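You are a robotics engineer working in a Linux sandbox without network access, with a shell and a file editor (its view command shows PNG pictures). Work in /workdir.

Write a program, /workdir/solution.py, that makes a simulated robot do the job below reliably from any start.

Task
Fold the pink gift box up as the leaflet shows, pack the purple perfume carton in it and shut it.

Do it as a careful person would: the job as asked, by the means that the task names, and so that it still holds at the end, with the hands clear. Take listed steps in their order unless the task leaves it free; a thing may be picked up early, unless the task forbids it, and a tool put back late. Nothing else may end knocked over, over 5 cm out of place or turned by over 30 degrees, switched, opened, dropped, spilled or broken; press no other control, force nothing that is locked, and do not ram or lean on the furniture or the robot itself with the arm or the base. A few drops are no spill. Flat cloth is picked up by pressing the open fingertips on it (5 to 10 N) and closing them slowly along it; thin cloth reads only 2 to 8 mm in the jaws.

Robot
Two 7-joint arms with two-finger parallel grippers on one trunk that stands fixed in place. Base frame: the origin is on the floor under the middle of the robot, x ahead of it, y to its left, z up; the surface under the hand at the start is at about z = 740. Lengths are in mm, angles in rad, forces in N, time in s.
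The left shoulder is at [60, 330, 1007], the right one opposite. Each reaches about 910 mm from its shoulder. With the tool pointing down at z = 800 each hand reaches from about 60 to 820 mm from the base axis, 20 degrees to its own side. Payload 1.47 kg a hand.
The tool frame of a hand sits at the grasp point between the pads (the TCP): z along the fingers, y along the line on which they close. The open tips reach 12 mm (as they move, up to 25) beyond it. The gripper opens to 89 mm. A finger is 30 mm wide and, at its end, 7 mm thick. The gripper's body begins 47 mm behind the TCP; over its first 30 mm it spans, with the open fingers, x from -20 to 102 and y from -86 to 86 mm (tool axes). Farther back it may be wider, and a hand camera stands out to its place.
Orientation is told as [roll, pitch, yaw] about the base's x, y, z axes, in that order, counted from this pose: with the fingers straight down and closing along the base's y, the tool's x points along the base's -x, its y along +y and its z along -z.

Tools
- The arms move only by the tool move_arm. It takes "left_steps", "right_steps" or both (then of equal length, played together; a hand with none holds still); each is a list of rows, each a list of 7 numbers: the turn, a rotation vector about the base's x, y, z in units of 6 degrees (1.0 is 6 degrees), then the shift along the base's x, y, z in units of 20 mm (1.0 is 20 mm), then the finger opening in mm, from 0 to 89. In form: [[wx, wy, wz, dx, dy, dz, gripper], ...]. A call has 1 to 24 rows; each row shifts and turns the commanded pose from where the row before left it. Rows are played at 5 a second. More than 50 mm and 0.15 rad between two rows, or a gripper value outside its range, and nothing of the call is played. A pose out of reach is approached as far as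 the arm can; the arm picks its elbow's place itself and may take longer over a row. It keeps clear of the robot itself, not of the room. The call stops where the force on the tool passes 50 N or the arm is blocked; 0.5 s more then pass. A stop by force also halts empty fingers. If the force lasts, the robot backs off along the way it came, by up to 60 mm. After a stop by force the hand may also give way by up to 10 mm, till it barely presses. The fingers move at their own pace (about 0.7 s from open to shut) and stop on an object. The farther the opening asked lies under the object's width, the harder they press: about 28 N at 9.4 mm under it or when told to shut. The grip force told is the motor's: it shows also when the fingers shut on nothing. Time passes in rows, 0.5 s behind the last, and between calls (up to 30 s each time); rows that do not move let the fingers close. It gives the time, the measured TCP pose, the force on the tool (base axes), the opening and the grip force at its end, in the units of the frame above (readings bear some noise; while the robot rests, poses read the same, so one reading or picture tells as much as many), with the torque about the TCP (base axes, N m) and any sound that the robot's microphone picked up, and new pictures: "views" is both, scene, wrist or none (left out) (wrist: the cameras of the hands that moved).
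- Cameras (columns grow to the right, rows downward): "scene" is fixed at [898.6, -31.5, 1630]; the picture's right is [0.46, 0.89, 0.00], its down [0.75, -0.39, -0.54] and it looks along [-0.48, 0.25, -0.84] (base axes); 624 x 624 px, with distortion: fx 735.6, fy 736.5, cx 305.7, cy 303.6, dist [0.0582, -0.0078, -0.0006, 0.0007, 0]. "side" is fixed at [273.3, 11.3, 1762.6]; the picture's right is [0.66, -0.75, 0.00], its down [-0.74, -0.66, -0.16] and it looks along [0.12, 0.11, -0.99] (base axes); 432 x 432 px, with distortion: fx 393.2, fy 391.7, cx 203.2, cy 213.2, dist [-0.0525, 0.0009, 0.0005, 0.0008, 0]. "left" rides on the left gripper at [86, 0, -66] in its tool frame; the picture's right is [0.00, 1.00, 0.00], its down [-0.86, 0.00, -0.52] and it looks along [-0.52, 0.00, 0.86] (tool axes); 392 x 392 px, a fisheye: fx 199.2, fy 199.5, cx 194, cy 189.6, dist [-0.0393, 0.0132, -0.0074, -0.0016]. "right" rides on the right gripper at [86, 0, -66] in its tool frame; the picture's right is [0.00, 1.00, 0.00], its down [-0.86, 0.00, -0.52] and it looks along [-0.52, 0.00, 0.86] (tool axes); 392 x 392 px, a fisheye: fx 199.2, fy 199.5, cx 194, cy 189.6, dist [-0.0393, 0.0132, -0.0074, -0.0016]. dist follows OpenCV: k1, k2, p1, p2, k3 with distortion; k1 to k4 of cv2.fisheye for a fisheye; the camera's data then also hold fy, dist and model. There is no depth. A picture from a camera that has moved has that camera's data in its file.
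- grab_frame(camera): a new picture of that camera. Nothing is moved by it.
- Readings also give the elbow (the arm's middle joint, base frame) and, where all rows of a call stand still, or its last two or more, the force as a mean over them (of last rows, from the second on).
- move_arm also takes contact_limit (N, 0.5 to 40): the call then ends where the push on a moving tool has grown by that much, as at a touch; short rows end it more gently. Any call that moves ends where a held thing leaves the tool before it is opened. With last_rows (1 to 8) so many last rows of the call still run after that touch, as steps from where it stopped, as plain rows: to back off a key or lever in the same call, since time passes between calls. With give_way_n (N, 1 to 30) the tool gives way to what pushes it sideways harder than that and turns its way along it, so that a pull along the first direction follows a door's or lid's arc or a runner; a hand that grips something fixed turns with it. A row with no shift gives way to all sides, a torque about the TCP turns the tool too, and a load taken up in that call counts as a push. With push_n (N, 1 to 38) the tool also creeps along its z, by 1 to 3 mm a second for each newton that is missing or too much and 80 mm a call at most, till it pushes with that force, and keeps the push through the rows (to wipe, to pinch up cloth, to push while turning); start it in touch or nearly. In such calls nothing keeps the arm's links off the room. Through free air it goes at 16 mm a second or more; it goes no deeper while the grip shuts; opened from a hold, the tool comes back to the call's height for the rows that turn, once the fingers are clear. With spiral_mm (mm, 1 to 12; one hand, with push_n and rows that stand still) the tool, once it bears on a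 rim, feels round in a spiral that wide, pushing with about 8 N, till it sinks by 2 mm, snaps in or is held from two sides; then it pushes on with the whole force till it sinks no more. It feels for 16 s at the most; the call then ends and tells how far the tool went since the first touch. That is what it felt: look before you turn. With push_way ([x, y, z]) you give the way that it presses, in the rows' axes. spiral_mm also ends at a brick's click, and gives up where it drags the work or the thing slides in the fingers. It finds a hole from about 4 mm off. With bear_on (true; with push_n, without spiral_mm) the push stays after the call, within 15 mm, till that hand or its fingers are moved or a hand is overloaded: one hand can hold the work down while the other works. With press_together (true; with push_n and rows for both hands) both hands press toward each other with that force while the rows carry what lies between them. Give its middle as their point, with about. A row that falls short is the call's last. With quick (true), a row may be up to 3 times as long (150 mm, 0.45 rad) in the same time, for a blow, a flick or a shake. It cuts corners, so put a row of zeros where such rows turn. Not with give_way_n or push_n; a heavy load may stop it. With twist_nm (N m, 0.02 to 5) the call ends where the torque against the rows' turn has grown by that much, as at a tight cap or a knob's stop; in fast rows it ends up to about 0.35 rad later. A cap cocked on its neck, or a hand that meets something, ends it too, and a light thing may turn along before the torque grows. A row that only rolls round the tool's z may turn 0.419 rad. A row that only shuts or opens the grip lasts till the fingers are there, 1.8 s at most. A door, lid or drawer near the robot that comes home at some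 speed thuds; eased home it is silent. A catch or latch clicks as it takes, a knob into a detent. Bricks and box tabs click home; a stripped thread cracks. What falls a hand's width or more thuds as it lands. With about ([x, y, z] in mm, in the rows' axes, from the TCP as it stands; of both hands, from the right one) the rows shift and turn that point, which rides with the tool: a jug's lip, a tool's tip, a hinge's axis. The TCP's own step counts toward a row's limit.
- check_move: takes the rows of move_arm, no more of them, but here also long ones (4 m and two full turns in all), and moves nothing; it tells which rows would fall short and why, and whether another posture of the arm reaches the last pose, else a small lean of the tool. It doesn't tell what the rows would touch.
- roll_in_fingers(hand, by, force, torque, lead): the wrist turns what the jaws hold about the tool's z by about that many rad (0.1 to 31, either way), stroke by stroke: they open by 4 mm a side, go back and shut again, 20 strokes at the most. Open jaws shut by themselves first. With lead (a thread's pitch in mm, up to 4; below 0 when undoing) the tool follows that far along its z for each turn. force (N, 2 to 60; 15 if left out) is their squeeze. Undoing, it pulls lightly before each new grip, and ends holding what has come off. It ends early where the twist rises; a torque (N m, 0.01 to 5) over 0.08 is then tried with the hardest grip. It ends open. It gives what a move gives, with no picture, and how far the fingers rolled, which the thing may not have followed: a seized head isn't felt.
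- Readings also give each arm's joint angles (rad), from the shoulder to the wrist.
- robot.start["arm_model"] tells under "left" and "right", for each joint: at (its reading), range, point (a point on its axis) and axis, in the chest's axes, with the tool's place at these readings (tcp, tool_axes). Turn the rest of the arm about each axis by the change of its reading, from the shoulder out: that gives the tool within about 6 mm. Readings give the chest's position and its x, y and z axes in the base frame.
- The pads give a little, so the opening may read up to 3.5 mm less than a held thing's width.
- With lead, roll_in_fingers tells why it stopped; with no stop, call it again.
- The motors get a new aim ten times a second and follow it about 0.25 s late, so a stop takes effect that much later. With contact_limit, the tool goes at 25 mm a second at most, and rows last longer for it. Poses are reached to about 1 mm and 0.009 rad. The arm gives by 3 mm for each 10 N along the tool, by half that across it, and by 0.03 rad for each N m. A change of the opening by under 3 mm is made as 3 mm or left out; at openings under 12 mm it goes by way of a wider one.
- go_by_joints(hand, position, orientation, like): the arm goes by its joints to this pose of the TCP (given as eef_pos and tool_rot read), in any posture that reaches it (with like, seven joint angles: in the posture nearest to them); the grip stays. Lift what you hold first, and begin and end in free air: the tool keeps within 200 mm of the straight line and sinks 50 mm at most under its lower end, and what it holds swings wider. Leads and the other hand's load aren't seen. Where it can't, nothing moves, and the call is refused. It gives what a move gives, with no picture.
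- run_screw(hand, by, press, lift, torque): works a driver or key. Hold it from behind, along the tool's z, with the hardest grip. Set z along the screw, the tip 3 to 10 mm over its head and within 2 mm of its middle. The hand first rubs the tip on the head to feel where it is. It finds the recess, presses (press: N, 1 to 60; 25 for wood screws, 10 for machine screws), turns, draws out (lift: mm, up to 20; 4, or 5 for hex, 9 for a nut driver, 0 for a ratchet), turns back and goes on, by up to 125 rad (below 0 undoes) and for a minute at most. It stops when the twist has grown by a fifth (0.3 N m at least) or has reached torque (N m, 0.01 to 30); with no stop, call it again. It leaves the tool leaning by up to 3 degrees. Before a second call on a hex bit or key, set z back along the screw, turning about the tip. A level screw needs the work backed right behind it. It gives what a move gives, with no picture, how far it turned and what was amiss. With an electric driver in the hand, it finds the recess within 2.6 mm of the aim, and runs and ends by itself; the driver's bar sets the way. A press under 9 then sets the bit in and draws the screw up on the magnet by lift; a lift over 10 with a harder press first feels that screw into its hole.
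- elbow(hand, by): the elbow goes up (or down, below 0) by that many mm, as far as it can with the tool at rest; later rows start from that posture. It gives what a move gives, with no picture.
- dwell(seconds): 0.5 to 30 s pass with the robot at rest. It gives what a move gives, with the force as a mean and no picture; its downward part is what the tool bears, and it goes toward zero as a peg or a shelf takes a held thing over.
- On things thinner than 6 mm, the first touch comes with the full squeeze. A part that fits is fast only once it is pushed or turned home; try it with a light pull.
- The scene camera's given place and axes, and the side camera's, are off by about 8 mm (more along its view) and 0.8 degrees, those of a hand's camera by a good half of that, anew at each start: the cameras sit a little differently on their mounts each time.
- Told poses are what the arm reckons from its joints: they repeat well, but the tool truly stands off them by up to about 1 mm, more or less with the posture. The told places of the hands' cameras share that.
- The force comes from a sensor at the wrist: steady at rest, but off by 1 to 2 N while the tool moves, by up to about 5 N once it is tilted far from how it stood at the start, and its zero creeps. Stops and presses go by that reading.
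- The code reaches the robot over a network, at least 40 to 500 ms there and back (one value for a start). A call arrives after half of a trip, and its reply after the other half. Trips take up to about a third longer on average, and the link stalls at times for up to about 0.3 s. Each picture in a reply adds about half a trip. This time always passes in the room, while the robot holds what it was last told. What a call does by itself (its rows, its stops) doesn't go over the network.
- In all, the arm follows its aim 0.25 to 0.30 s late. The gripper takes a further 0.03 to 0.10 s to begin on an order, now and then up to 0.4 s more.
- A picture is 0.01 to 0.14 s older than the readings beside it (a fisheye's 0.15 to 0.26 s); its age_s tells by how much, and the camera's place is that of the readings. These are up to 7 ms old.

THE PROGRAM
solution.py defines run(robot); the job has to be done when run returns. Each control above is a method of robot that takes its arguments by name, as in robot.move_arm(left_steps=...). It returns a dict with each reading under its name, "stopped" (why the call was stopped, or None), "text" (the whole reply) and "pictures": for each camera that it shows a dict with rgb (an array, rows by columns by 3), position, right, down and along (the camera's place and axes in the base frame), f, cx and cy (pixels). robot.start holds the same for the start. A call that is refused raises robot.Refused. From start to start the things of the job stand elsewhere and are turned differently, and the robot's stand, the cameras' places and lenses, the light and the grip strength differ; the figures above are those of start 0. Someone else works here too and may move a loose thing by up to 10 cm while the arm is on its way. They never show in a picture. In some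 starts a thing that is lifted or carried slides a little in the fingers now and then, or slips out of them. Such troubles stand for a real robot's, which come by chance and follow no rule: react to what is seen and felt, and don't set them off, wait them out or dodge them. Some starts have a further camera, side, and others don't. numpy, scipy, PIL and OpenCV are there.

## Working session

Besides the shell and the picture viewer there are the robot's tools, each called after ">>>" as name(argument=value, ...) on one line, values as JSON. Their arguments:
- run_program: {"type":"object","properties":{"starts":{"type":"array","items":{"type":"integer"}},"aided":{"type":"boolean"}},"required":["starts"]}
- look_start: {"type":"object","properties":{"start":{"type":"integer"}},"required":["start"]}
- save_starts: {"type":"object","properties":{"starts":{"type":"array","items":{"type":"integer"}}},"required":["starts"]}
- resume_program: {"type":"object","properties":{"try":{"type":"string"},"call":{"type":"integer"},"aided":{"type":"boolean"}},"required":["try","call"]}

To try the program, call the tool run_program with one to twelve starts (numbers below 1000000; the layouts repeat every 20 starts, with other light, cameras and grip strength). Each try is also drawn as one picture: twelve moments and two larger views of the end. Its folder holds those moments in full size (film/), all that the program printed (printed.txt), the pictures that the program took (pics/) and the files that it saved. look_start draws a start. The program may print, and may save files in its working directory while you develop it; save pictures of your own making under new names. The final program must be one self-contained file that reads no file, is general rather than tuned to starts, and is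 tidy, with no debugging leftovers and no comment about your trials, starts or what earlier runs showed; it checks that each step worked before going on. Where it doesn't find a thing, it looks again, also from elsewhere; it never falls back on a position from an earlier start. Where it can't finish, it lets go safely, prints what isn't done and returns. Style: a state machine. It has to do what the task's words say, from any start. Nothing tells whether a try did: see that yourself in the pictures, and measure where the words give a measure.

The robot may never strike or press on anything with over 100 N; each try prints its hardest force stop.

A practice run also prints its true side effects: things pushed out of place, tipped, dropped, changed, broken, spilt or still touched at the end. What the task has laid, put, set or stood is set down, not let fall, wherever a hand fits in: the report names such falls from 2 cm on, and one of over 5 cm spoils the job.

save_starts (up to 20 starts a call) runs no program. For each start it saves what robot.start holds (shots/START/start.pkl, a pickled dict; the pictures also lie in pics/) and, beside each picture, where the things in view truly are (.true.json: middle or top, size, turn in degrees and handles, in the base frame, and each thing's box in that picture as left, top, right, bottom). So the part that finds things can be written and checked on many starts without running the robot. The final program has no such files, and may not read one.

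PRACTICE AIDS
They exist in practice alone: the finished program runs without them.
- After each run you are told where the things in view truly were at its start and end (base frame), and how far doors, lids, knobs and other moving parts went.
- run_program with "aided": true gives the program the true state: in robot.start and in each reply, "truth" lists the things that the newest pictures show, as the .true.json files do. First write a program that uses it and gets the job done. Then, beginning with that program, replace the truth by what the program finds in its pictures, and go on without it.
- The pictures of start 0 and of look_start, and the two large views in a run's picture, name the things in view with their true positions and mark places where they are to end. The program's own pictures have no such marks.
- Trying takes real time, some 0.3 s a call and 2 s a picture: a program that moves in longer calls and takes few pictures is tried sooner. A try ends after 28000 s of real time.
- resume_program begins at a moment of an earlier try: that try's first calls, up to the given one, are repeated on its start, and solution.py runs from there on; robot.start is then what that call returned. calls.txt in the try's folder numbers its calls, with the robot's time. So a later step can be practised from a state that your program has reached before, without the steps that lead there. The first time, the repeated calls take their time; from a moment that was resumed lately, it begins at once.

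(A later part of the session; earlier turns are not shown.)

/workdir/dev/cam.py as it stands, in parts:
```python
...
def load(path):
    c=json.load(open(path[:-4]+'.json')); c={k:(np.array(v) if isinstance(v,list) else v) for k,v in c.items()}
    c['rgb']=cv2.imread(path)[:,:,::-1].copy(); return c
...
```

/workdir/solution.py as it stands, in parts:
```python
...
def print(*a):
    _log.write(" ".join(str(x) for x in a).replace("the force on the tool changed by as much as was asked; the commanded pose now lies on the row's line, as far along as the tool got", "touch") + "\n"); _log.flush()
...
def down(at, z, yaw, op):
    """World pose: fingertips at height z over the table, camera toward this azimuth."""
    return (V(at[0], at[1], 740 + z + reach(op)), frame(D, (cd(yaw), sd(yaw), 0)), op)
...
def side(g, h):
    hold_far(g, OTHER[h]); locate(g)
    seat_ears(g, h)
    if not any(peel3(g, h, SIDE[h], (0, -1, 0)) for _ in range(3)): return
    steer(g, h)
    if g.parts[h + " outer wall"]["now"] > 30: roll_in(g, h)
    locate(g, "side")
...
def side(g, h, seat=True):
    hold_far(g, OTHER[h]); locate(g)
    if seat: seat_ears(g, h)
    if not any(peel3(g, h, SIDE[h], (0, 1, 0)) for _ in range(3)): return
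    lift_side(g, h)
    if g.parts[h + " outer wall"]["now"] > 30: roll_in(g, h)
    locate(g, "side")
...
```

View /tmp/a.jpg

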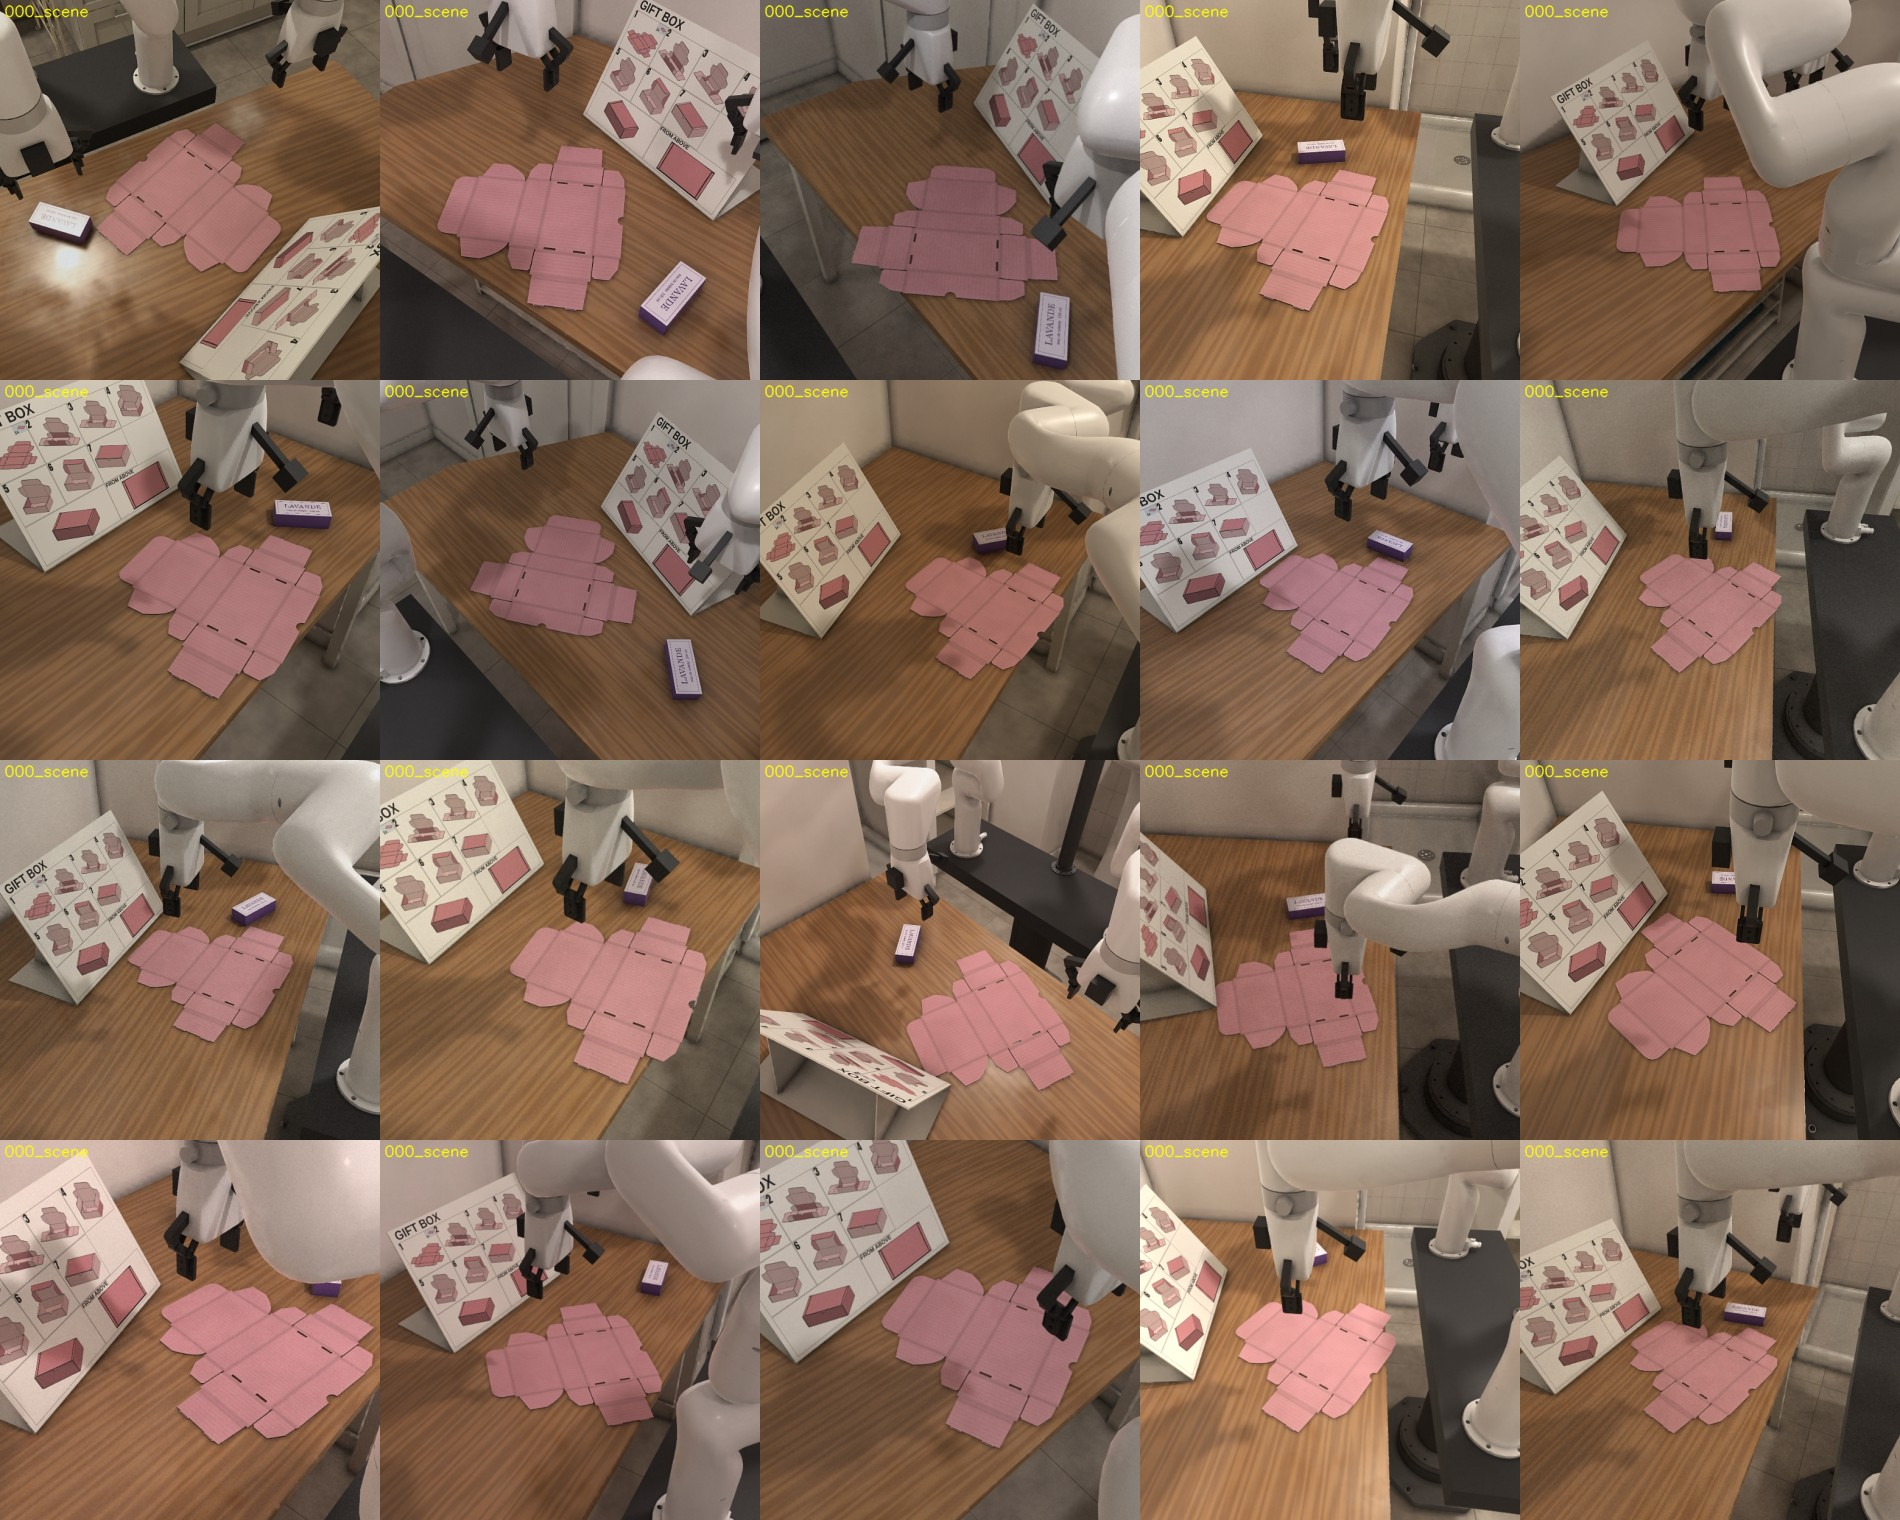

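```bash
cd /workdir; python3 - <<'E'
import pickle,numpy as np
for i in (0,1,7,13):
    s=pickle.load(open(f'shots/{i}/start.pkl','rb'))
    print(s['chest position'],s['chest axes'],np.round(s['arm_model']['left']['point'][0],1),np.round(s['arm_model']['right']['point'][0],1),[ (c,round(p['f'],1),p.get('dist')) for c,p in s['pictures'].items() if c in('left','right')])
E
cat > dev/s_head.py <<'E'
"""Folds the pink gift box as its leaflet shows, packs the purple perfume carton in it and shuts it.

Lengths are in mm, angles in degrees and forces in N. Most places are given in the box's frame: its origin
lies on the table under the middle of the base, x runs along the box to its right, y toward the lid, z up.
"""
import re
from collections import Counter, namedtuple

import cv2
import numpy as np
from scipy.spatial.transform import Rotation

TABLE = 740.0
HANDS = ("left", "right")
SIDE = {"left": -1, "right": 1}
OTHER = {"left": "right", "right": "left"}
X, Y, Z = np.eye(3)
TOOL_AT_ZERO = np.diag([-1.0, 1.0, -1.0])

Pose = namedtuple("Pose", "position axes opening")


class Setback(Exception):
    """A step did not work; the hands are freed, and the robot looks at what is left to do."""


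# ---------------------------------------------------------------------------------------------- geometry

def vec(*values):
    return np.array(values, float)


def unit(v):
    return np.asarray(v, float) / np.linalg.norm(v)


def sin(degrees):
    return np.sin(np.radians(degrees))


def cos(degrees):
    return np.cos(np.radians(degrees))


def turn(axis, degrees):
    return cv2.Rodrigues(unit(axis) * np.radians(degrees))[0]


def rotvec(a, b):
    """The rotation vector that takes the axes a to the axes b."""
    return Rotation.from_matrix(b @ a.T).as_rotvec()


def nearest(angle, to, period=360):
    """The angle, changed by whole periods so that it lies nearest to another."""
    return to + (angle - to + period / 2) % period - period / 2


def steps(start, end, count):
    """Even steps from start (left out) to end."""
    return np.linspace(start, end, count + 1)[1:]


def tool_axes(along, camera):
    """Axes of a tool whose fingers point along one direction, with its camera toward another."""
    z = unit(along)
    x = unit(np.asarray(camera, float) - z * np.dot(camera, z))
    return np.column_stack([x, np.cross(z, x), z])


def lean(x=0.0, y=0.0):
    """Where the fingers point when the wrist leans toward +x and +y by these angles."""
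    return unit([-np.tan(np.radians(x)), -np.tan(np.radians(y)), -1.0])


def finger_reach(opening):
    """How far the fingertips stand beyond the TCP; the fingers swing on links 55 mm long."""
    return np.sqrt(55.0 ** 2 - (opening / 2 - 9.0) ** 2) - 29.9


# A finger's back: its distance from the pad, at so far from the tip along the tool.
FINGER_BACK = ((4.5, 0.0), (10.5, -7.0), (41.0, -65.0))
SHUT_TIP = np.array([(x, s * y, z) for x in (-15, 15) for s in (-1, 1) for y, z in FINGER_BACK[:2]])


class Place:
    """A frame on the table top."""

    def __init__(self, x, y, yaw, lift=0.0):
        self.x, self.y, self.yaw = x, y, yaw
        self.origin = vec(x, y, TABLE + lift)
        self.axes = turn(Z, yaw)

    def world(self, points):
        return self.origin + np.asarray(points, float) @ self.axes.T

    def local(self, points):
        return (np.asarray(points, float) - self.origin) @ self.axes

    def near(self, other, mm, degrees):
        return (np.hypot(self.x - other.x, self.y - other.y) <= mm
                and abs(nearest(self.yaw - other.yaw, 0)) <= degrees)

    def pose(self, tip, along, camera, opening=0.0, offset=(0, 0, 0), floor=1.5):
        """The pose with the middle of the fingertips (or the tool point offset from it) at tip.

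        It is raised where a finger would come nearer to the table than floor.
        """
        axes = self.axes @ tool_axes(along, camera)
        middle = self.world(tip) - axes @ vec(*offset)
        corners = np.array([(x, s * (opening / 2 + y), z) for x in (-15, 15) for s in (-1, 1) for y, z in FINGER_BACK])
        lowest = middle[2] + (corners @ axes[2]).min() - TABLE
        middle = middle + Z * max(0.0, floor - lowest)
        return Pose(middle - axes[:, 2] * finger_reach(opening), axes, float(round(opening)))

    def touch(self, point, normal, along, camera, gap=0.0):
        """The pose in which the shut fingers stand gap off the plane through point, on its normal's side."""
        depth = (SHUT_TIP @ tool_axes(along, camera).T @ normal).min()
        return self.pose(vec(*point) + normal * (gap - depth), along, camera)


# ---------------------------------------------------------------------------------------------- motion

class Arm:
    """Kinematics of one arm: tells what it can reach, and which way round its wrist has to turn."""

    def __init__(self, model, chest):
        self.zero = vec(*model["at"])
        self.low, self.high = np.array(model["range"], float).T
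        self.points = np.array(model["point"]) + chest
        self.shafts = np.array([unit(axis) for axis in model["axis"]])
        self.tcp = vec(*model["tcp"]) + chest
        u, _, vt = np.linalg.svd(np.array(model["tool_axes"]).T)
        self.tool = u @ vt
        self.shoulder = self.points[0]

    def forward(self, joints):
        """The tool's position and axes, and each joint's point and axis."""
        rotation, shift, points, shafts = np.eye(3), np.zeros(3), [], []
        turns = Rotation.from_rotvec(self.shafts * (joints - self.zero)[:, None]).as_matrix()
        for point, shaft, step in zip(self.points, self.shafts, turns):
            points.append(rotation @ point + shift)
            shafts.append(rotation @ shaft)
            shift = shift + rotation @ (point - step @ point)
            rotation = rotation @ step
        return rotation @ self.tcp + shift, rotation @ self.tool, np.array(points), np.array(shafts)

    def solve(self, position, axes, joints, rounds=60, pull=0.3):
        """Joint angles for a pose, found from the given ones with the elbow drawn up, and the error left."""
        for i in range(rounds):
            at, now, points, shafts = self.forward(joints)
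            error = np.r_[(position - at) / 300, rotvec(now, axes)]
            jacobian = np.vstack([np.cross(shafts, at - points).T / 300, shafts.T])
            change = jacobian.T @ np.linalg.solve(jacobian @ jacobian.T + 1e-3 * np.eye(6), error)
            if i < rounds - 8:
                wish = np.r_[np.cross(shafts[:3], points[3] - points[:3])[:, 2] / 150, 0, 0, 0, 0]
                wish += 3 * (np.clip(joints, self.low + 0.4, self.high - 0.4) - joints)
                wish -= vec(0, 0, 0.15, 0, 0.05, 0, 0) * joints
                change += (np.eye(7) - np.linalg.pinv(jacobian) @ jacobian) @ wish * pull
            joints = np.clip(joints + change * 0.4 / max(0.4, np.abs(change).max()), self.low + 0.03, self.high - 0.03)
        return joints, np.linalg.norm(error)

    def posture(self, position, axes):
        """The best joint angles for a pose, and the error left."""
        toward = position - self.shoulder
        swing = np.arctan2(toward[1], toward[0]) * self.shafts[0][2]
        found = [self.solve(position, axes, vec(swing, 0, 0, 1.4, 0, 1.4, roll)) for roll in (-2, 0, 2)]
        return min(found, key=lambda f: f[1] * 1000 - self.forward(f[0])[2][3][2] / 100 + abs(f[0][6]) * 0.1)

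    def reaches(self, pose, spare=15.0):
        outward = unit((pose.position - self.shoulder) * vec(1, 1, 0))
        return all(self.posture(pose.position + outward * s * spare, pose.axes)[1] < 0.01 for s in (1, -1))


class Rig:
    """Both arms: keeps their readings and their commanded poses, and turns ways into rows."""

    def __init__(self, robot):
        self.robot = robot
        start = robot.start
        self.arms = {hand: Arm(start["arm_model"][hand], vec(*start["chest position"])) for hand in HANDS}
        self.clicks = 0
        self.read(start)
        self.aim = {hand: Pose(self.position[hand], self.axes[hand], float(np.clip(round(self.width[hand]), 0, 89)))
                    for hand in HANDS}

    def read(self, reply):
        def each(name):
            return {hand: np.array(reply[f"{hand}_{name}"], float) for hand in HANDS}

        self.position, self.force, self.joints = each("eef_pos"), each("ft_force"), each("joint angles")
        self.elbow = each("elbow")
        self.width = {hand: float(width) for hand, width in each("grip_width").items()}
        self.axes = {hand: Rotation.from_euler("xyz", angles).as_matrix() @ TOOL_AT_ZERO
                     for hand, angles in each("tool_rot").items()}
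        self.clicks += sum(line.count("click") for line in reply["text"].splitlines() if line.startswith("heard"))

    def tip(self, hand):
        return self.position[hand] + self.axes[hand][:, 2] * finger_reach(self.width[hand])

    def shifted(self, hand, shift=(0, 0, 0), opening=None):
        aim = self.aim[hand]
        return Pose(aim.position + vec(*shift), aim.axes, aim.opening if opening is None else float(opening))

    def take_stand(self, hand):
        """From here on, count the commanded pose as being where the hand is."""
        self.aim[hand] = Pose(self.position[hand], self.axes[hand], self.aim[hand].opening)

    def divide(self, hand, way, mm, rad):
        """The way from the commanded pose, in steps of at most so many mm and rad."""
        poses, last = [], self.aim[hand]
        for pose in way:
            shift, spin = pose.position - last.position, rotvec(last.axes, pose.axes)
            count = max(1, int(np.ceil(max(np.linalg.norm(shift) / mm, np.linalg.norm(spin) / rad))))
            poses += [Pose(last.position + shift * t, cv2.Rodrigues(spin * t)[0] @ last.axes, pose.opening)
                      for t in steps(0, 1, count)]
            last = pose
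        return poses

    def send(self, hand, poses, **options):
        """One call of move_arm; returns why it was stopped."""
        rows, last = [], self.aim[hand]
        for pose in poses:
            spin, shift = rotvec(last.axes, pose.axes) / np.radians(6), (pose.position - last.position) / 20
            rows.append([float(value) for value in (*spin, *shift, pose.opening)])
            last = pose
        try:
            reply = self.robot.move_arm(**{f"{hand}_steps": rows}, **options)
        except self.robot.Refused as refusal:
            raise Setback(f"a move of the {hand} arm was refused: {refusal}")
        self.aim[hand] = last
        self.read(reply)
        if reply["stopped"]:
            self.take_stand(hand)
        return reply["stopped"]

    def move(self, hand, way, mm=45.0, rad=0.14, settle=0, loaded=False, carrying=False, **options):
        """Plays a pose or a list of poses; returns whether contact_limit ended it.

        A loaded hand stands off its commanded pose, so its error is left as it is. Card that leaves a loose
        grip stops a call too; that only matters while something is carried.
        """
        poses = self.divide(hand, [way] if isinstance(way, Pose) else way, mm, rad)
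        poses += poses[-1:] * settle
        while poses:
            stop = self.send(hand, poses[:24], **options)
            if not stop:
                poses = poses[24:]
            elif "held thing left" in stop and not carrying:
                row = re.search(r"row (\d+)", stop)
                rest = poses[int(row.group(1)) if row else 1:] or poses[-1:]
                poses = self.divide(hand, rest, max(mm, 20.0), rad)
            elif "contact_limit" in options and "as was asked" in stop:
                return True
            else:
                raise Setback(f"the {hand} arm was {stop}")
        if "push_n" in options:
            self.take_stand(hand)
        elif not loaded:
            self.arrive(hand)
        return False

    def arrive(self, hand):
        """Waits for a hand that lags behind its commanded pose."""
        for _ in range(5):
            was = self.position[hand]
            if np.linalg.norm(was - self.aim[hand].position) < 2.5:
                break
            self.send(hand, [self.aim[hand]])
            if np.linalg.norm(self.position[hand] - was) < 0.5:
                break
        self.take_stand(hand)

    def travel(self, hand, pose):
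        """A straight way through free air, on which the wrist turns the way round that its joints allow."""
        arm, start, joints = self.arms[hand], self.aim[hand], self.joints[hand]
        goal = arm.posture(pose.position, pose.axes)[0]
        direct, error = joints, 0.0
        for step in self.divide(hand, [pose], 100.0, 0.3):
            direct, left = arm.solve(step.position, step.axes, direct, rounds=12, pull=0.1)
            error = max(error, left)
        way = [pose]
        if error > 0.01 or np.abs(direct - goal).max() > 0.6:
            parts = steps(0, 1, 1 + int(np.abs(goal - joints).max() / 0.27))[:-1]
            way = [Pose(start.position + (pose.position - start.position) * t,
                        arm.forward(joints + (goal - joints) * t)[1], pose.opening) for t in parts] + way
        self.move(hand, way, mm=80.0, rad=0.3, quick=True)
        if np.linalg.norm(self.position[hand] - pose.position) > 3:
            self.move(hand, pose)

    def push(self, hand, force, way, rows=8, drift=(0, 0, 0), **options):
        """Builds up a push along a way, while the hand drifts so far."""
        poses = [self.shifted(hand, vec(*drift) * t) for t in steps(0, 1, rows)]
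        self.move(hand, poses, push_n=force, push_way=[float(v) for v in unit(way)], **options)

    def press_down(self, hand, force, slant=0.33, **options):
        """Pushes down. The arm gives away from its shoulder, which a slant toward it makes up for."""
        inward = unit((self.arms[hand].shoulder - self.position[hand]) * vec(1, 1, 0))
        self.push(hand, force, slant * inward - Z, **options)
E
cat > dev/x_cal.py <<'E'

import pickle, time
def run(robot):
    g = Rig(robot); out = []; log = open("log.txt", "w"); t0 = time.time()
    def things(rep):
        t = rep.get("truth") or []
        t = t["things"] if isinstance(t, dict) and "things" in t else t
        if isinstance(t, dict): t = [x for v in t.values() for x in (v["things"] if isinstance(v, dict) else v)]
        return {x["name"]: x for x in t}
    b = things(robot.start)["pink gift box"]; box = Place(*b["centre"][:2], b["yaw"])
    def shot(h, tag):
        rep = robot.grab_frame(camera=h)
        out.append(dict(tag=tag, hand=h, pic=rep["pictures"][h], truth=things(rep), keys=list(rep), position=dict(g.position), axes=dict(g.axes), width=dict(g.width), elbow=dict(g.elbow)))
        tb = things(rep).get("pink gift box", {}); tc = things(rep).get("purple perfume carton", {})
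        print(tag, h, rep.get("clock"), np.round(g.tip(h)), np.degrees(g.joints[h]).round(), np.round(g.elbow[h]), tb.get("centre"), tb.get("yaw"), tc.get("centre"), round(time.time() - t0), file=log, flush=True)
    sq = Place(box.x, box.y, -90)
    rest = lambda h: sq.pose((SIDE[h] * 220, -60, 200), -Z, -Y)
    for h in HANDS: g.travel(h, rest(h))
    for h in HANDS: shot(h, "rest")
    mid = box.world((0, 50, 0))
    for h in HANDS:
        s = SIDE[h]; sh = g.arms[h].shoulder; d = (mid - sh) * vec(1, 1, 0); at = sh + d * min(1, 600 / np.linalg.norm(d))
        o = OTHER[h]; g.travel(o, Place(box.x, np.clip(at[1] - SIDE[o] * 330, -230, 520), -90).pose((0, -60, 220), -Z, -Y))
        P = Place(at[0], at[1], -90)
        for tag, cam, z, tilt in (("front", -Y, 180, 0), ("in", -s * X, 110, 0), ("far", Y, 180, 0), ("out", s * X, 110, 0), ("lean", s * X, 150, 25)):
            g.travel(h, P.pose((s * tilt * 3, 0, z), lean(s * tilt, 0), cam)); g.move(h, g.aim[h]); shot(h, tag)
        g.travel(h, rest(h))
    pickle.dump(out, open("views.pkl", "wb"))
    print(out[0]["keys"], file=log, flush=True)
E
cat dev/s_head.py dev/x_cal.py > solution.py; python3 -m py_compile solution.py
```

```text
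[0.1, -0.1, 1006.9] [[1.0, 0.0, 0.0], [0.0, 1.0, 0.0], [0.0, 0.0, 1.0]] [ 60. 330.   0.] [  60. -330.    0.] [('right', 199.2, array([-0.0393,  0.0132, -0.0074, -0.0016])), ('left', 199.2, array([-0.0393,  0.0132, -0.0074, -0.0016]))]
[0.1, -0.1, 1007.0] [[1.0, 0.0, 0.0], [0.0, 1.0, 0.0], [0.0, 0.0, 1.0]] [ 60. 330.   0.] [  60. -330.    0.] [('right', 199.2, array([-0.0393,  0.0132, -0.0074, -0.0016])), ('left', 199.2, array([-0.0393,  0.0132, -0.0074, -0.0016]))]
[0.1, -0.0, 1007.1] [[1.0, 0.0, 0.0], [0.0, 1.0, 0.0], [0.0, 0.0, 1.0]] [ 60. 330.   0.] [  60. -330.    0.] [('right', 199.2, array([-0.0393,  0.0132, -0.0074, -0.0016])), ('left', 199.2, array([-0.0393,  0.0132, -0.0074, -0.0016]))]
[-0.1, -0.0, 1006.9] [[1.0, 0.0004, 0.0], [-0.0004, 1.0, 0.0], [0.0, 0.0, 1.0]] [ 60. 330.   0.] [  60. -330.    0.] [('right', 199.2, array([-0.0393,  0.0132, -0.0074, -0.0016])), ('left', 199.2, array([-0.0393,  0.0132, -0.0074, -0.0016]))]
```

>>> run_program(starts=[0,21,12,35], aided=true)

```text
start 0: the program ran to its end; ended at 64 s after 39 calls; force stops 0; side effects: none; picture: runs/062_start0/film.png
truly, at the start (base frame, mm): pink gift box middle [391.0, 222.0, 741.0], turned -70.0 degrees; purple perfume carton middle [378.0, -50.0, 758.0], turned -135.0 degrees; pink gift box inside top [395.0, 223.0, 743.0], turned -70.0 degrees; pink gift box left back ear middle [425.0, 356.0, 741.0], turned to 0.0 degrees (shut 90.0, open 0.0); pink gift box left inner wall middle [328.0, 390.0, 741.0], turned to 0.0 degrees (shut 90.0, open 0.0); pink gift box left lid wing middle [506.0, 373.0, 741.0], turned to 0.0 degrees (shut 90.0, open 0.0); pink gift box left wall top middle [339.0, 362.0, 741.0], turned to 0.0 degrees (shut 90.0, open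 0.0); pink gift box right inner wall middle [454.0, 54.0, 741.0], turned to 0.0 degrees (shut 90.0, open 0.0); pink gift box left outer wall middle [349.0, 334.0, 741.0], turned to -0.0 degrees (shut 90.0, open 0.0); pink gift box right wall top middle [444.0, 81.0, 741.0], turned to 0.0 degrees (shut 90.0, open 0.0); pink gift box right outer wall middle [433.0, 109.0, 741.0], turned to -0.0 degrees (shut 90.0, open 0.0); pink gift box right front ear middle [357.0, 88.0, 741.0], turned to -0.0 degrees (shut 90.0, open 0.0); pink gift box right back ear middle [505.0, 143.0, 741.0], turned to 0.0 degrees (shut 90.0, open 0.0); pink gift box left front ear middle [277.0, 300.0, 741.0], turned to -0.0 degrees (shut 90.0, open 0.0); pink gift box lid middle [540.0, 278.0, 741.0], turned to -0.0 degrees (shut 90.0, open 0.0); pink gift box back wall middle [467.0, 250.0, 741.0], turned to -0.0 degrees (shut 90.0, open 0.0)
truly, at the end (base frame, mm): pink gift box middle [391.0, 222.0, 741.0], turned -70.0 degrees; purple perfume carton middle [378.0, -50.0, 758.0], turned -135.0 degrees; pink gift box inside top [395.0, 223.0, 743.0], turned -70.0 degrees; pink gift box right front ear middle [357.0, 88.0, 741.0], turned to -0.0 degrees (shut 90.0, open 0.0); pink gift box right inner wall middle [454.0, 54.0, 741.0], turned to 0.0 degrees (shut 90.0, open 0.0); pink gift box right wall top middle [444.0, 81.0, 741.0], turned to 0.0 degrees (shut 90.0, open 0.0); pink gift box left inner wall middle [328.0, 390.0, 741.0], turned to 0.0 degrees (shut 90.0, open 0.0); pink gift box right outer wall middle [433.0, 109.0, 741.0], turned to -0.0 degrees (shut 90.0, open 0.0); pink gift box left wall top middle [339.0, 362.0, 741.0], turned to 0.0 degrees (shut 90.0, open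 0.0); pink gift box left outer wall middle [349.0, 334.0, 741.0], turned to -0.0 degrees (shut 90.0, open 0.0); pink gift box front wall middle [316.0, 194.0, 741.0], turned to 0.0 degrees (shut 90.0, open 0.0); pink gift box left back ear middle [425.0, 356.0, 741.0], turned to 0.0 degrees (shut 90.0, open 0.0); pink gift box right back ear middle [505.0, 143.0, 741.0], turned to 0.0 degrees (shut 90.0, open 0.0); pink gift box left front ear middle [277.0, 300.0, 741.0], turned to -0.0 degrees (shut 90.0, open 0.0); pink gift box left lid wing middle [506.0, 373.0, 741.0], turned to 0.0 degrees (shut 90.0, open 0.0); pink gift box back wall middle [467.0, 250.0, 741.0], turned to -0.0 degrees (shut 90.0, open 0.0)
truly, parts that move: pink gift box left back ear turns from 90 (shut) to 0 (open) degrees: 0 at the start, 0 to 0 on the way, 0 at the end; pink gift box left inner wall turns from 90 (shut) to 0 (open) degrees: 0 at the start, 0 to 0 on the way, 0 at the end; pink gift box left lid wing turns from 90 (shut) to 0 (open) degrees: 0 at the start, 0 to 0 on the way, 0 at the end; pink gift box left wall top turns from 90 (shut) to 0 (open) degrees: 0 at the start, 0 to 0 on the way, 0 at the end; pink gift box right inner wall turns from 90 (shut) to 0 (open) degrees: 0 at the start, 0 to 0 on the way, 0 at the end; pink gift box left outer wall turns from 90 (shut) to 0 (open) degrees: -0 at the start, -0 to -0 on the way, -0 at the end; pink gift box right wall top turns from 90 (shut) to 0 (open) degrees: 0 at the start, 0 to 0 on the way, 0 at the end; pink gift box right outer wall turns from 90 (shut) to 0 (open) degrees: -0 at the start, -0 to -0 on the way, -0 at the end

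start 21: the program ran to its end; ended at 62 s after 40 calls; force stops 0; side effects: none; picture: runs/062_start21/film.png
truly, at the start (base frame, mm): pink gift box middle [429.0, 80.0, 741.0], turned 27.0 degrees; purple perfume carton middle [372.0, -172.0, 758.0], turned 172.0 degrees; pink gift box inside top [427.0, 83.0, 743.0], turned 27.0 degrees; pink gift box back wall middle [392.0, 152.0, 741.0], turned to -0.0 degrees (shut 90.0, open 0.0); pink gift box right back ear middle [494.0, 202.0, 741.0], turned to 0.0 degrees (shut 90.0, open 0.0); pink gift box lid middle [356.0, 222.0, 741.0], turned to -0.0 degrees (shut 90.0, open 0.0); pink gift box right lid wing middle [445.0, 269.0, 741.0], turned to 0.0 degrees (shut 90.0, open 0.0); pink gift box right outer wall middle [535.0, 135.0, 741.0], turned to -0.0 degrees (shut 90.0, open 0.0); pink gift box right wall top middle [562.0, 148.0, 741.0], turned to 0.0 degrees (shut 90.0, open 0.0); pink gift box left back ear middle [292.0, 99.0, 741.0], turned to 0.0 degrees (shut 90.0, open 0.0); pink gift box right inner wall middle [588.0, 162.0, 741.0], turned to 0.0 degrees (shut 90.0, open 0.0); pink gift box front wall middle [465.0, 9.0, 741.0], turned to 0.0 degrees (shut 90.0, open 0.0); pink gift box tuck flap middle [322.0, 289.0, 741.0], turned to -0.0 degrees (shut 90.0, open 0.0); pink gift box left lid wing middle [265.0, 177.0, 741.0], turned to 0.0 degrees (shut 90.0, open 0.0); pink gift box right front ear middle [566.0, 61.0, 741.0], turned to -0.0 degrees (shut 90.0, open 0.0); pink gift box left outer wall middle [322.0, 25.0, 741.0], turned to -0.0 degrees (shut 90.0, open 0.0)
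truly, at the end (base frame, mm): pink gift box middle [429.0, 80.0, 741.0], turned 27.0 degrees; purple perfume carton middle [372.0, -172.0, 758.0], turned 172.0 degrees; pink gift box inside top [427.0, 83.0, 743.0], turned 27.0 degrees; pink gift box left front ear middle [364.0, -42.0, 741.0], turned to -0.0 degrees (shut 90.0, open 0.0); pink gift box left wall top middle [295.0, 11.0, 741.0], turned to 0.0 degrees (shut 90.0, open 0.0); pink gift box left inner wall middle [269.0, -2.0, 741.0], turned to 0.0 degrees (shut 90.0, open 0.0); pink gift box left outer wall middle [322.0, 25.0, 741.0], turned to -0.0 degrees (shut 90.0, open 0.0); pink gift box front wall middle [465.0, 9.0, 741.0], turned to 0.0 degrees (shut 90.0, open 0.0); pink gift box tuck flap middle [322.0, 289.0, 741.0], turned to -0.0 degrees (shut 90.0, open 0.0); pink gift box right lid wing middle [445.0, 269.0, 741.0], turned to 0.0 degrees (shut 90.0, open 0.0); pink gift box left back ear middle [292.0, 99.0, 741.0], turned to 0.0 degrees (shut 90.0, open 0.0); pink gift box lid middle [356.0, 222.0, 741.0], turned to -0.0 degrees (shut 90.0, open 0.0); pink gift box right front ear middle [566.0, 61.0, 741.0], turned to -0.0 degrees (shut 90.0, open 0.0); pink gift box back wall middle [392.0, 152.0, 741.0], turned to -0.0 degrees (shut 90.0, open 0.0); pink gift box right back ear middle [494.0, 202.0, 741.0], turned to 0.0 degrees (shut 90.0, open 0.0); pink gift box left lid wing middle [265.0, 177.0, 741.0], turned to 0.0 degrees (shut 90.0, open 0.0)
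truly, parts that move: pink gift box back wall turns from 90 (shut) to 0 (open) degrees: -0 at the start, -0 to -0 on the way, -0 at the end; pink gift box right back ear turns from 90 (shut) to 0 (open) degrees: 0 at the start, 0 to 0 on the way, 0 at the end; pink gift box lid turns from 90 (shut) to 0 (open) degrees: -0 at the start, -0 to -0 on the way, -0 at the end; pink gift box right lid wing turns from 90 (shut) to 0 (open) degrees: 0 at the start, 0 to 0 on the way, 0 at the end; pink gift box right outer wall turns from 90 (shut) to 0 (open) degrees: -0 at the start, -0 to -0 on the way, -0 at the end; pink gift box right wall top turns from 90 (shut) to 0 (open) degrees: 0 at the start, 0 to 0 on the way, 0 at the end; pink gift box left back ear turns from 90 (shut) to 0 (open) degrees: 0 at the start, 0 to 0 on the way, 0 at the end; pink gift box right inner wall turns from 90 (shut) to 0 (open) degrees: 0 at the start, 0 to 0 on the way, 0 at the end

start 12: the program ran to its end; ended at 45 s after 38 calls; force stops 0; side effects: none; picture: runs/062_start12/film.png
truly, at the start (base frame, mm): pink gift box middle [496.0, 246.0, 741.0], turned -108.0 degrees; purple perfume carton middle [542.0, -98.0, 758.0], turned 39.0 degrees; pink gift box inside top [499.0, 245.0, 743.0], turned -108.0 degrees; pink gift box left inner wall middle [551.0, 416.0, 741.0], turned to 0.0 degrees (shut 90.0, open 0.0); pink gift box left wall top middle [542.0, 389.0, 741.0], turned to 0.0 degrees (shut 90.0, open 0.0); pink gift box left front ear middle [455.0, 378.0, 741.0], turned to -0.0 degrees (shut 90.0, open 0.0); pink gift box left outer wall middle [533.0, 360.0, 741.0], turned to -0.0 degrees (shut 90.0, open 0.0); pink gift box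 right lid wing middle [617.0, 100.0, 741.0], turned to 0.0 degrees (shut 90.0, open 0.0); pink gift box right back ear middle [536.0, 114.0, 741.0], turned to 0.0 degrees (shut 90.0, open 0.0); pink gift box right inner wall middle [440.0, 76.0, 741.0], turned to 0.0 degrees (shut 90.0, open 0.0); pink gift box left back ear middle [606.0, 330.0, 741.0], turned to 0.0 degrees (shut 90.0, open 0.0); pink gift box right wall top middle [449.0, 103.0, 741.0], turned to 0.0 degrees (shut 90.0, open 0.0); pink gift box right outer wall middle [459.0, 132.0, 741.0], turned to -0.0 degrees (shut 90.0, open 0.0); pink gift box front wall middle [419.0, 271.0, 741.0], turned to 0.0 degrees (shut 90.0, open 0.0); pink gift box back wall middle [572.0, 221.0, 741.0], turned to -0.0 degrees (shut 90.0, open 0.0); pink gift box left lid wing middle [679.0, 293.0, 741.0], turned to 0.0 degrees (shut 90.0, open 0.0)
truly, at the end (base frame, mm): pink gift box middle [496.0, 246.0, 741.0], turned -108.0 degrees; purple perfume carton middle [542.0, -98.0, 758.0], turned 39.0 degrees; pink gift box inside top [499.0, 245.0, 743.0], turned -108.0 degrees; pink gift box right inner wall middle [440.0, 76.0, 741.0], turned to 0.0 degrees (shut 90.0, open 0.0); pink gift box right wall top middle [449.0, 103.0, 741.0], turned to 0.0 degrees (shut 90.0, open 0.0); pink gift box right outer wall middle [459.0, 132.0, 741.0], turned to -0.0 degrees (shut 90.0, open 0.0); pink gift box left front ear middle [455.0, 378.0, 741.0], turned to -0.0 degrees (shut 90.0, open 0.0); pink gift box right back ear middle [536.0, 114.0, 741.0], turned to 0.0 degrees (shut 90.0, open 0.0); pink gift box right front ear middle [385.0, 162.0, 741.0], turned to -0.0 degrees (shut 90.0, open 0.0); pink gift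 box left inner wall middle [551.0, 416.0, 741.0], turned to 0.0 degrees (shut 90.0, open 0.0); pink gift box left wall top middle [542.0, 389.0, 741.0], turned to 0.0 degrees (shut 90.0, open 0.0); pink gift box left outer wall middle [533.0, 360.0, 741.0], turned to -0.0 degrees (shut 90.0, open 0.0); pink gift box right lid wing middle [617.0, 100.0, 741.0], turned to 0.0 degrees (shut 90.0, open 0.0); pink gift box front wall middle [419.0, 271.0, 741.0], turned to 0.0 degrees (shut 90.0, open 0.0); pink gift box left back ear middle [606.0, 330.0, 741.0], turned to 0.0 degrees (shut 90.0, open 0.0); pink gift box back wall middle [572.0, 221.0, 741.0], turned to -0.0 degrees (shut 90.0, open 0.0)
truly, parts that move: pink gift box left inner wall turns from 90 (shut) to 0 (open) degrees: 0 at the start, 0 to 0 on the way, 0 at the end; pink gift box left wall top turns from 90 (shut) to 0 (open) degrees: 0 at the start, 0 to 0 on the way, 0 at the end; pink gift box left front ear turns from 90 (shut) to 0 (open) degrees: -0 at the start, -0 to -0 on the way, -0 at the end; pink gift box left outer wall turns from 90 (shut) to 0 (open) degrees: -0 at the start, -0 to -0 on the way, -0 at the end; pink gift box right lid wing turns from 90 (shut) to 0 (open) degrees: 0 at the start, 0 to 0 on the way, 0 at the end; pink gift box right back ear turns from 90 (shut) to 0 (open) degrees: 0 at the start, 0 to 0 on the way, 0 at the end; pink gift box right inner wall turns from 90 (shut) to 0 (open) degrees: 0 at the start, 0 to 0 on the way, 0 at the end; pink gift box left back ear turns from 90 (shut) to 0 (open) degrees: 0 at the start, 0 to 0 on the way, 0 at the end

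start 35: the program ran to its end; ended at 44 s after 39 calls; force stops 0; side effects: none; picture: runs/062_start35/film.png
truly, at the start (base frame, mm): pink gift box middle [364.0, -49.0, 741.0], turned -97.0 degrees; purple perfume carton middle [442.0, -322.0, 758.0], turned -57.0 degrees; pink gift box inside top [368.0, -50.0, 743.0], turned -97.0 degrees; pink gift box left back ear middle [457.0, 53.0, 741.0], turned to 0.0 degrees (shut 90.0, open 0.0); pink gift box left lid wing middle [536.0, 31.0, 741.0], turned to 0.0 degrees (shut 90.0, open 0.0); pink gift box back wall middle [444.0, -59.0, 741.0], turned to -0.0 degrees (shut 90.0, open 0.0); pink gift box left outer wall middle [379.0, 70.0, 741.0], turned to -0.0 degrees (shut 90.0, open 0.0); pink gift box left wall top middle [383.0, 100.0, 741.0], turned to 0.0 degrees (shut 90.0, open 0.0); pink gift box lid middle [522.0, -69.0, 741.0], turned to -0.0 degrees (shut 90.0, open 0.0); pink gift box left inner wall middle [387.0, 129.0, 741.0], turned to 0.0 degrees (shut 90.0, open 0.0); pink gift box right inner wall middle [341.0, -227.0, 741.0], turned to 0.0 degrees (shut 90.0, open 0.0); pink gift box left front ear middle [300.0, 74.0, 741.0], turned to -0.0 degrees (shut 90.0, open 0.0); pink gift box tuck flap middle [597.0, -79.0, 741.0], turned to 0.0 degrees (shut 90.0, open 0.0); pink gift box right wall top middle [345.0, -198.0, 741.0], turned to 0.0 degrees (shut 90.0, open 0.0); pink gift box right back ear middle [428.0, -172.0, 741.0], turned to 0.0 degrees (shut 90.0, open 0.0); pink gift box front wall middle [284.0, -39.0, 741.0], turned to 0.0 degrees (shut 90.0, open 0.0)
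truly, at the end (base frame, mm): pink gift box middle [364.0, -49.0, 741.0], turned -97.0 degrees; purple perfume carton middle [442.0, -322.0, 758.0], turned -57.0 degrees; pink gift box inside top [368.0, -50.0, 743.0], turned -97.0 degrees; pink gift box right inner wall middle [341.0, -227.0, 741.0], turned to 0.0 degrees (shut 90.0, open 0.0); pink gift box right wall top middle [345.0, -198.0, 741.0], turned to 0.0 degrees (shut 90.0, open 0.0); pink gift box right outer wall middle [349.0, -168.0, 741.0], turned to -0.0 degrees (shut 90.0, open 0.0); pink gift box right front ear middle [271.0, -152.0, 741.0], turned to -0.0 degrees (shut 90.0, open 0.0); pink gift box right back ear middle [428.0, -172.0, 741.0], turned to 0.0 degrees (shut 90.0, open 0.0); pink gift box left inner wall middle [387.0, 129.0, 741.0], turned to 0.0 degrees (shut 90.0, open 0.0); pink gift box left wall top middle [383.0, 100.0, 741.0], turned to 0.0 degrees (shut 90.0, open 0.0); pink gift box left front ear middle [300.0, 74.0, 741.0], turned to -0.0 degrees (shut 90.0, open 0.0); pink gift box right lid wing middle [510.0, -170.0, 741.0], turned to 0.0 degrees (shut 90.0, open 0.0); pink gift box front wall middle [284.0, -39.0, 741.0], turned to 0.0 degrees (shut 90.0, open 0.0); pink gift box left outer wall middle [379.0, 70.0, 741.0], turned to -0.0 degrees (shut 90.0, open 0.0); pink gift box back wall middle [444.0, -59.0, 741.0], turned to -0.0 degrees (shut 90.0, open 0.0); pink gift box left back ear middle [457.0, 53.0, 741.0], turned to 0.0 degrees (shut 90.0, open 0.0)
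truly, parts that move: pink gift box left back ear turns from 90 (shut) to 0 (open) degrees: 0 at the start, 0 to 0 on the way, 0 at the end; pink gift box left lid wing turns from 90 (shut) to 0 (open) degrees: 0 at the start, 0 to 0 on the way, 0 at the end; pink gift box back wall turns from 90 (shut) to 0 (open) degrees: -0 at the start, -0 to -0 on the way, -0 at the end; pink gift box left outer wall turns from 90 (shut) to 0 (open) degrees: -0 at the start, -0 to -0 on the way, -0 at the end; pink gift box left wall top turns from 90 (shut) to 0 (open) degrees: 0 at the start, 0 to 0 on the way, 0 at the end; pink gift box lid turns from 90 (shut) to 0 (open) degrees: -0 at the start, -0 to -0 on the way, -0 at the end; pink gift box left inner wall turns from 90 (shut) to 0 (open) degrees: 0 at the start, 0 to 0 on the way, 0 at the end; pink gift box right inner wall turns from 90 (shut) to 0 (open) degrees: 0 at the start, 0 to 0 on the way, 0 at the end
```

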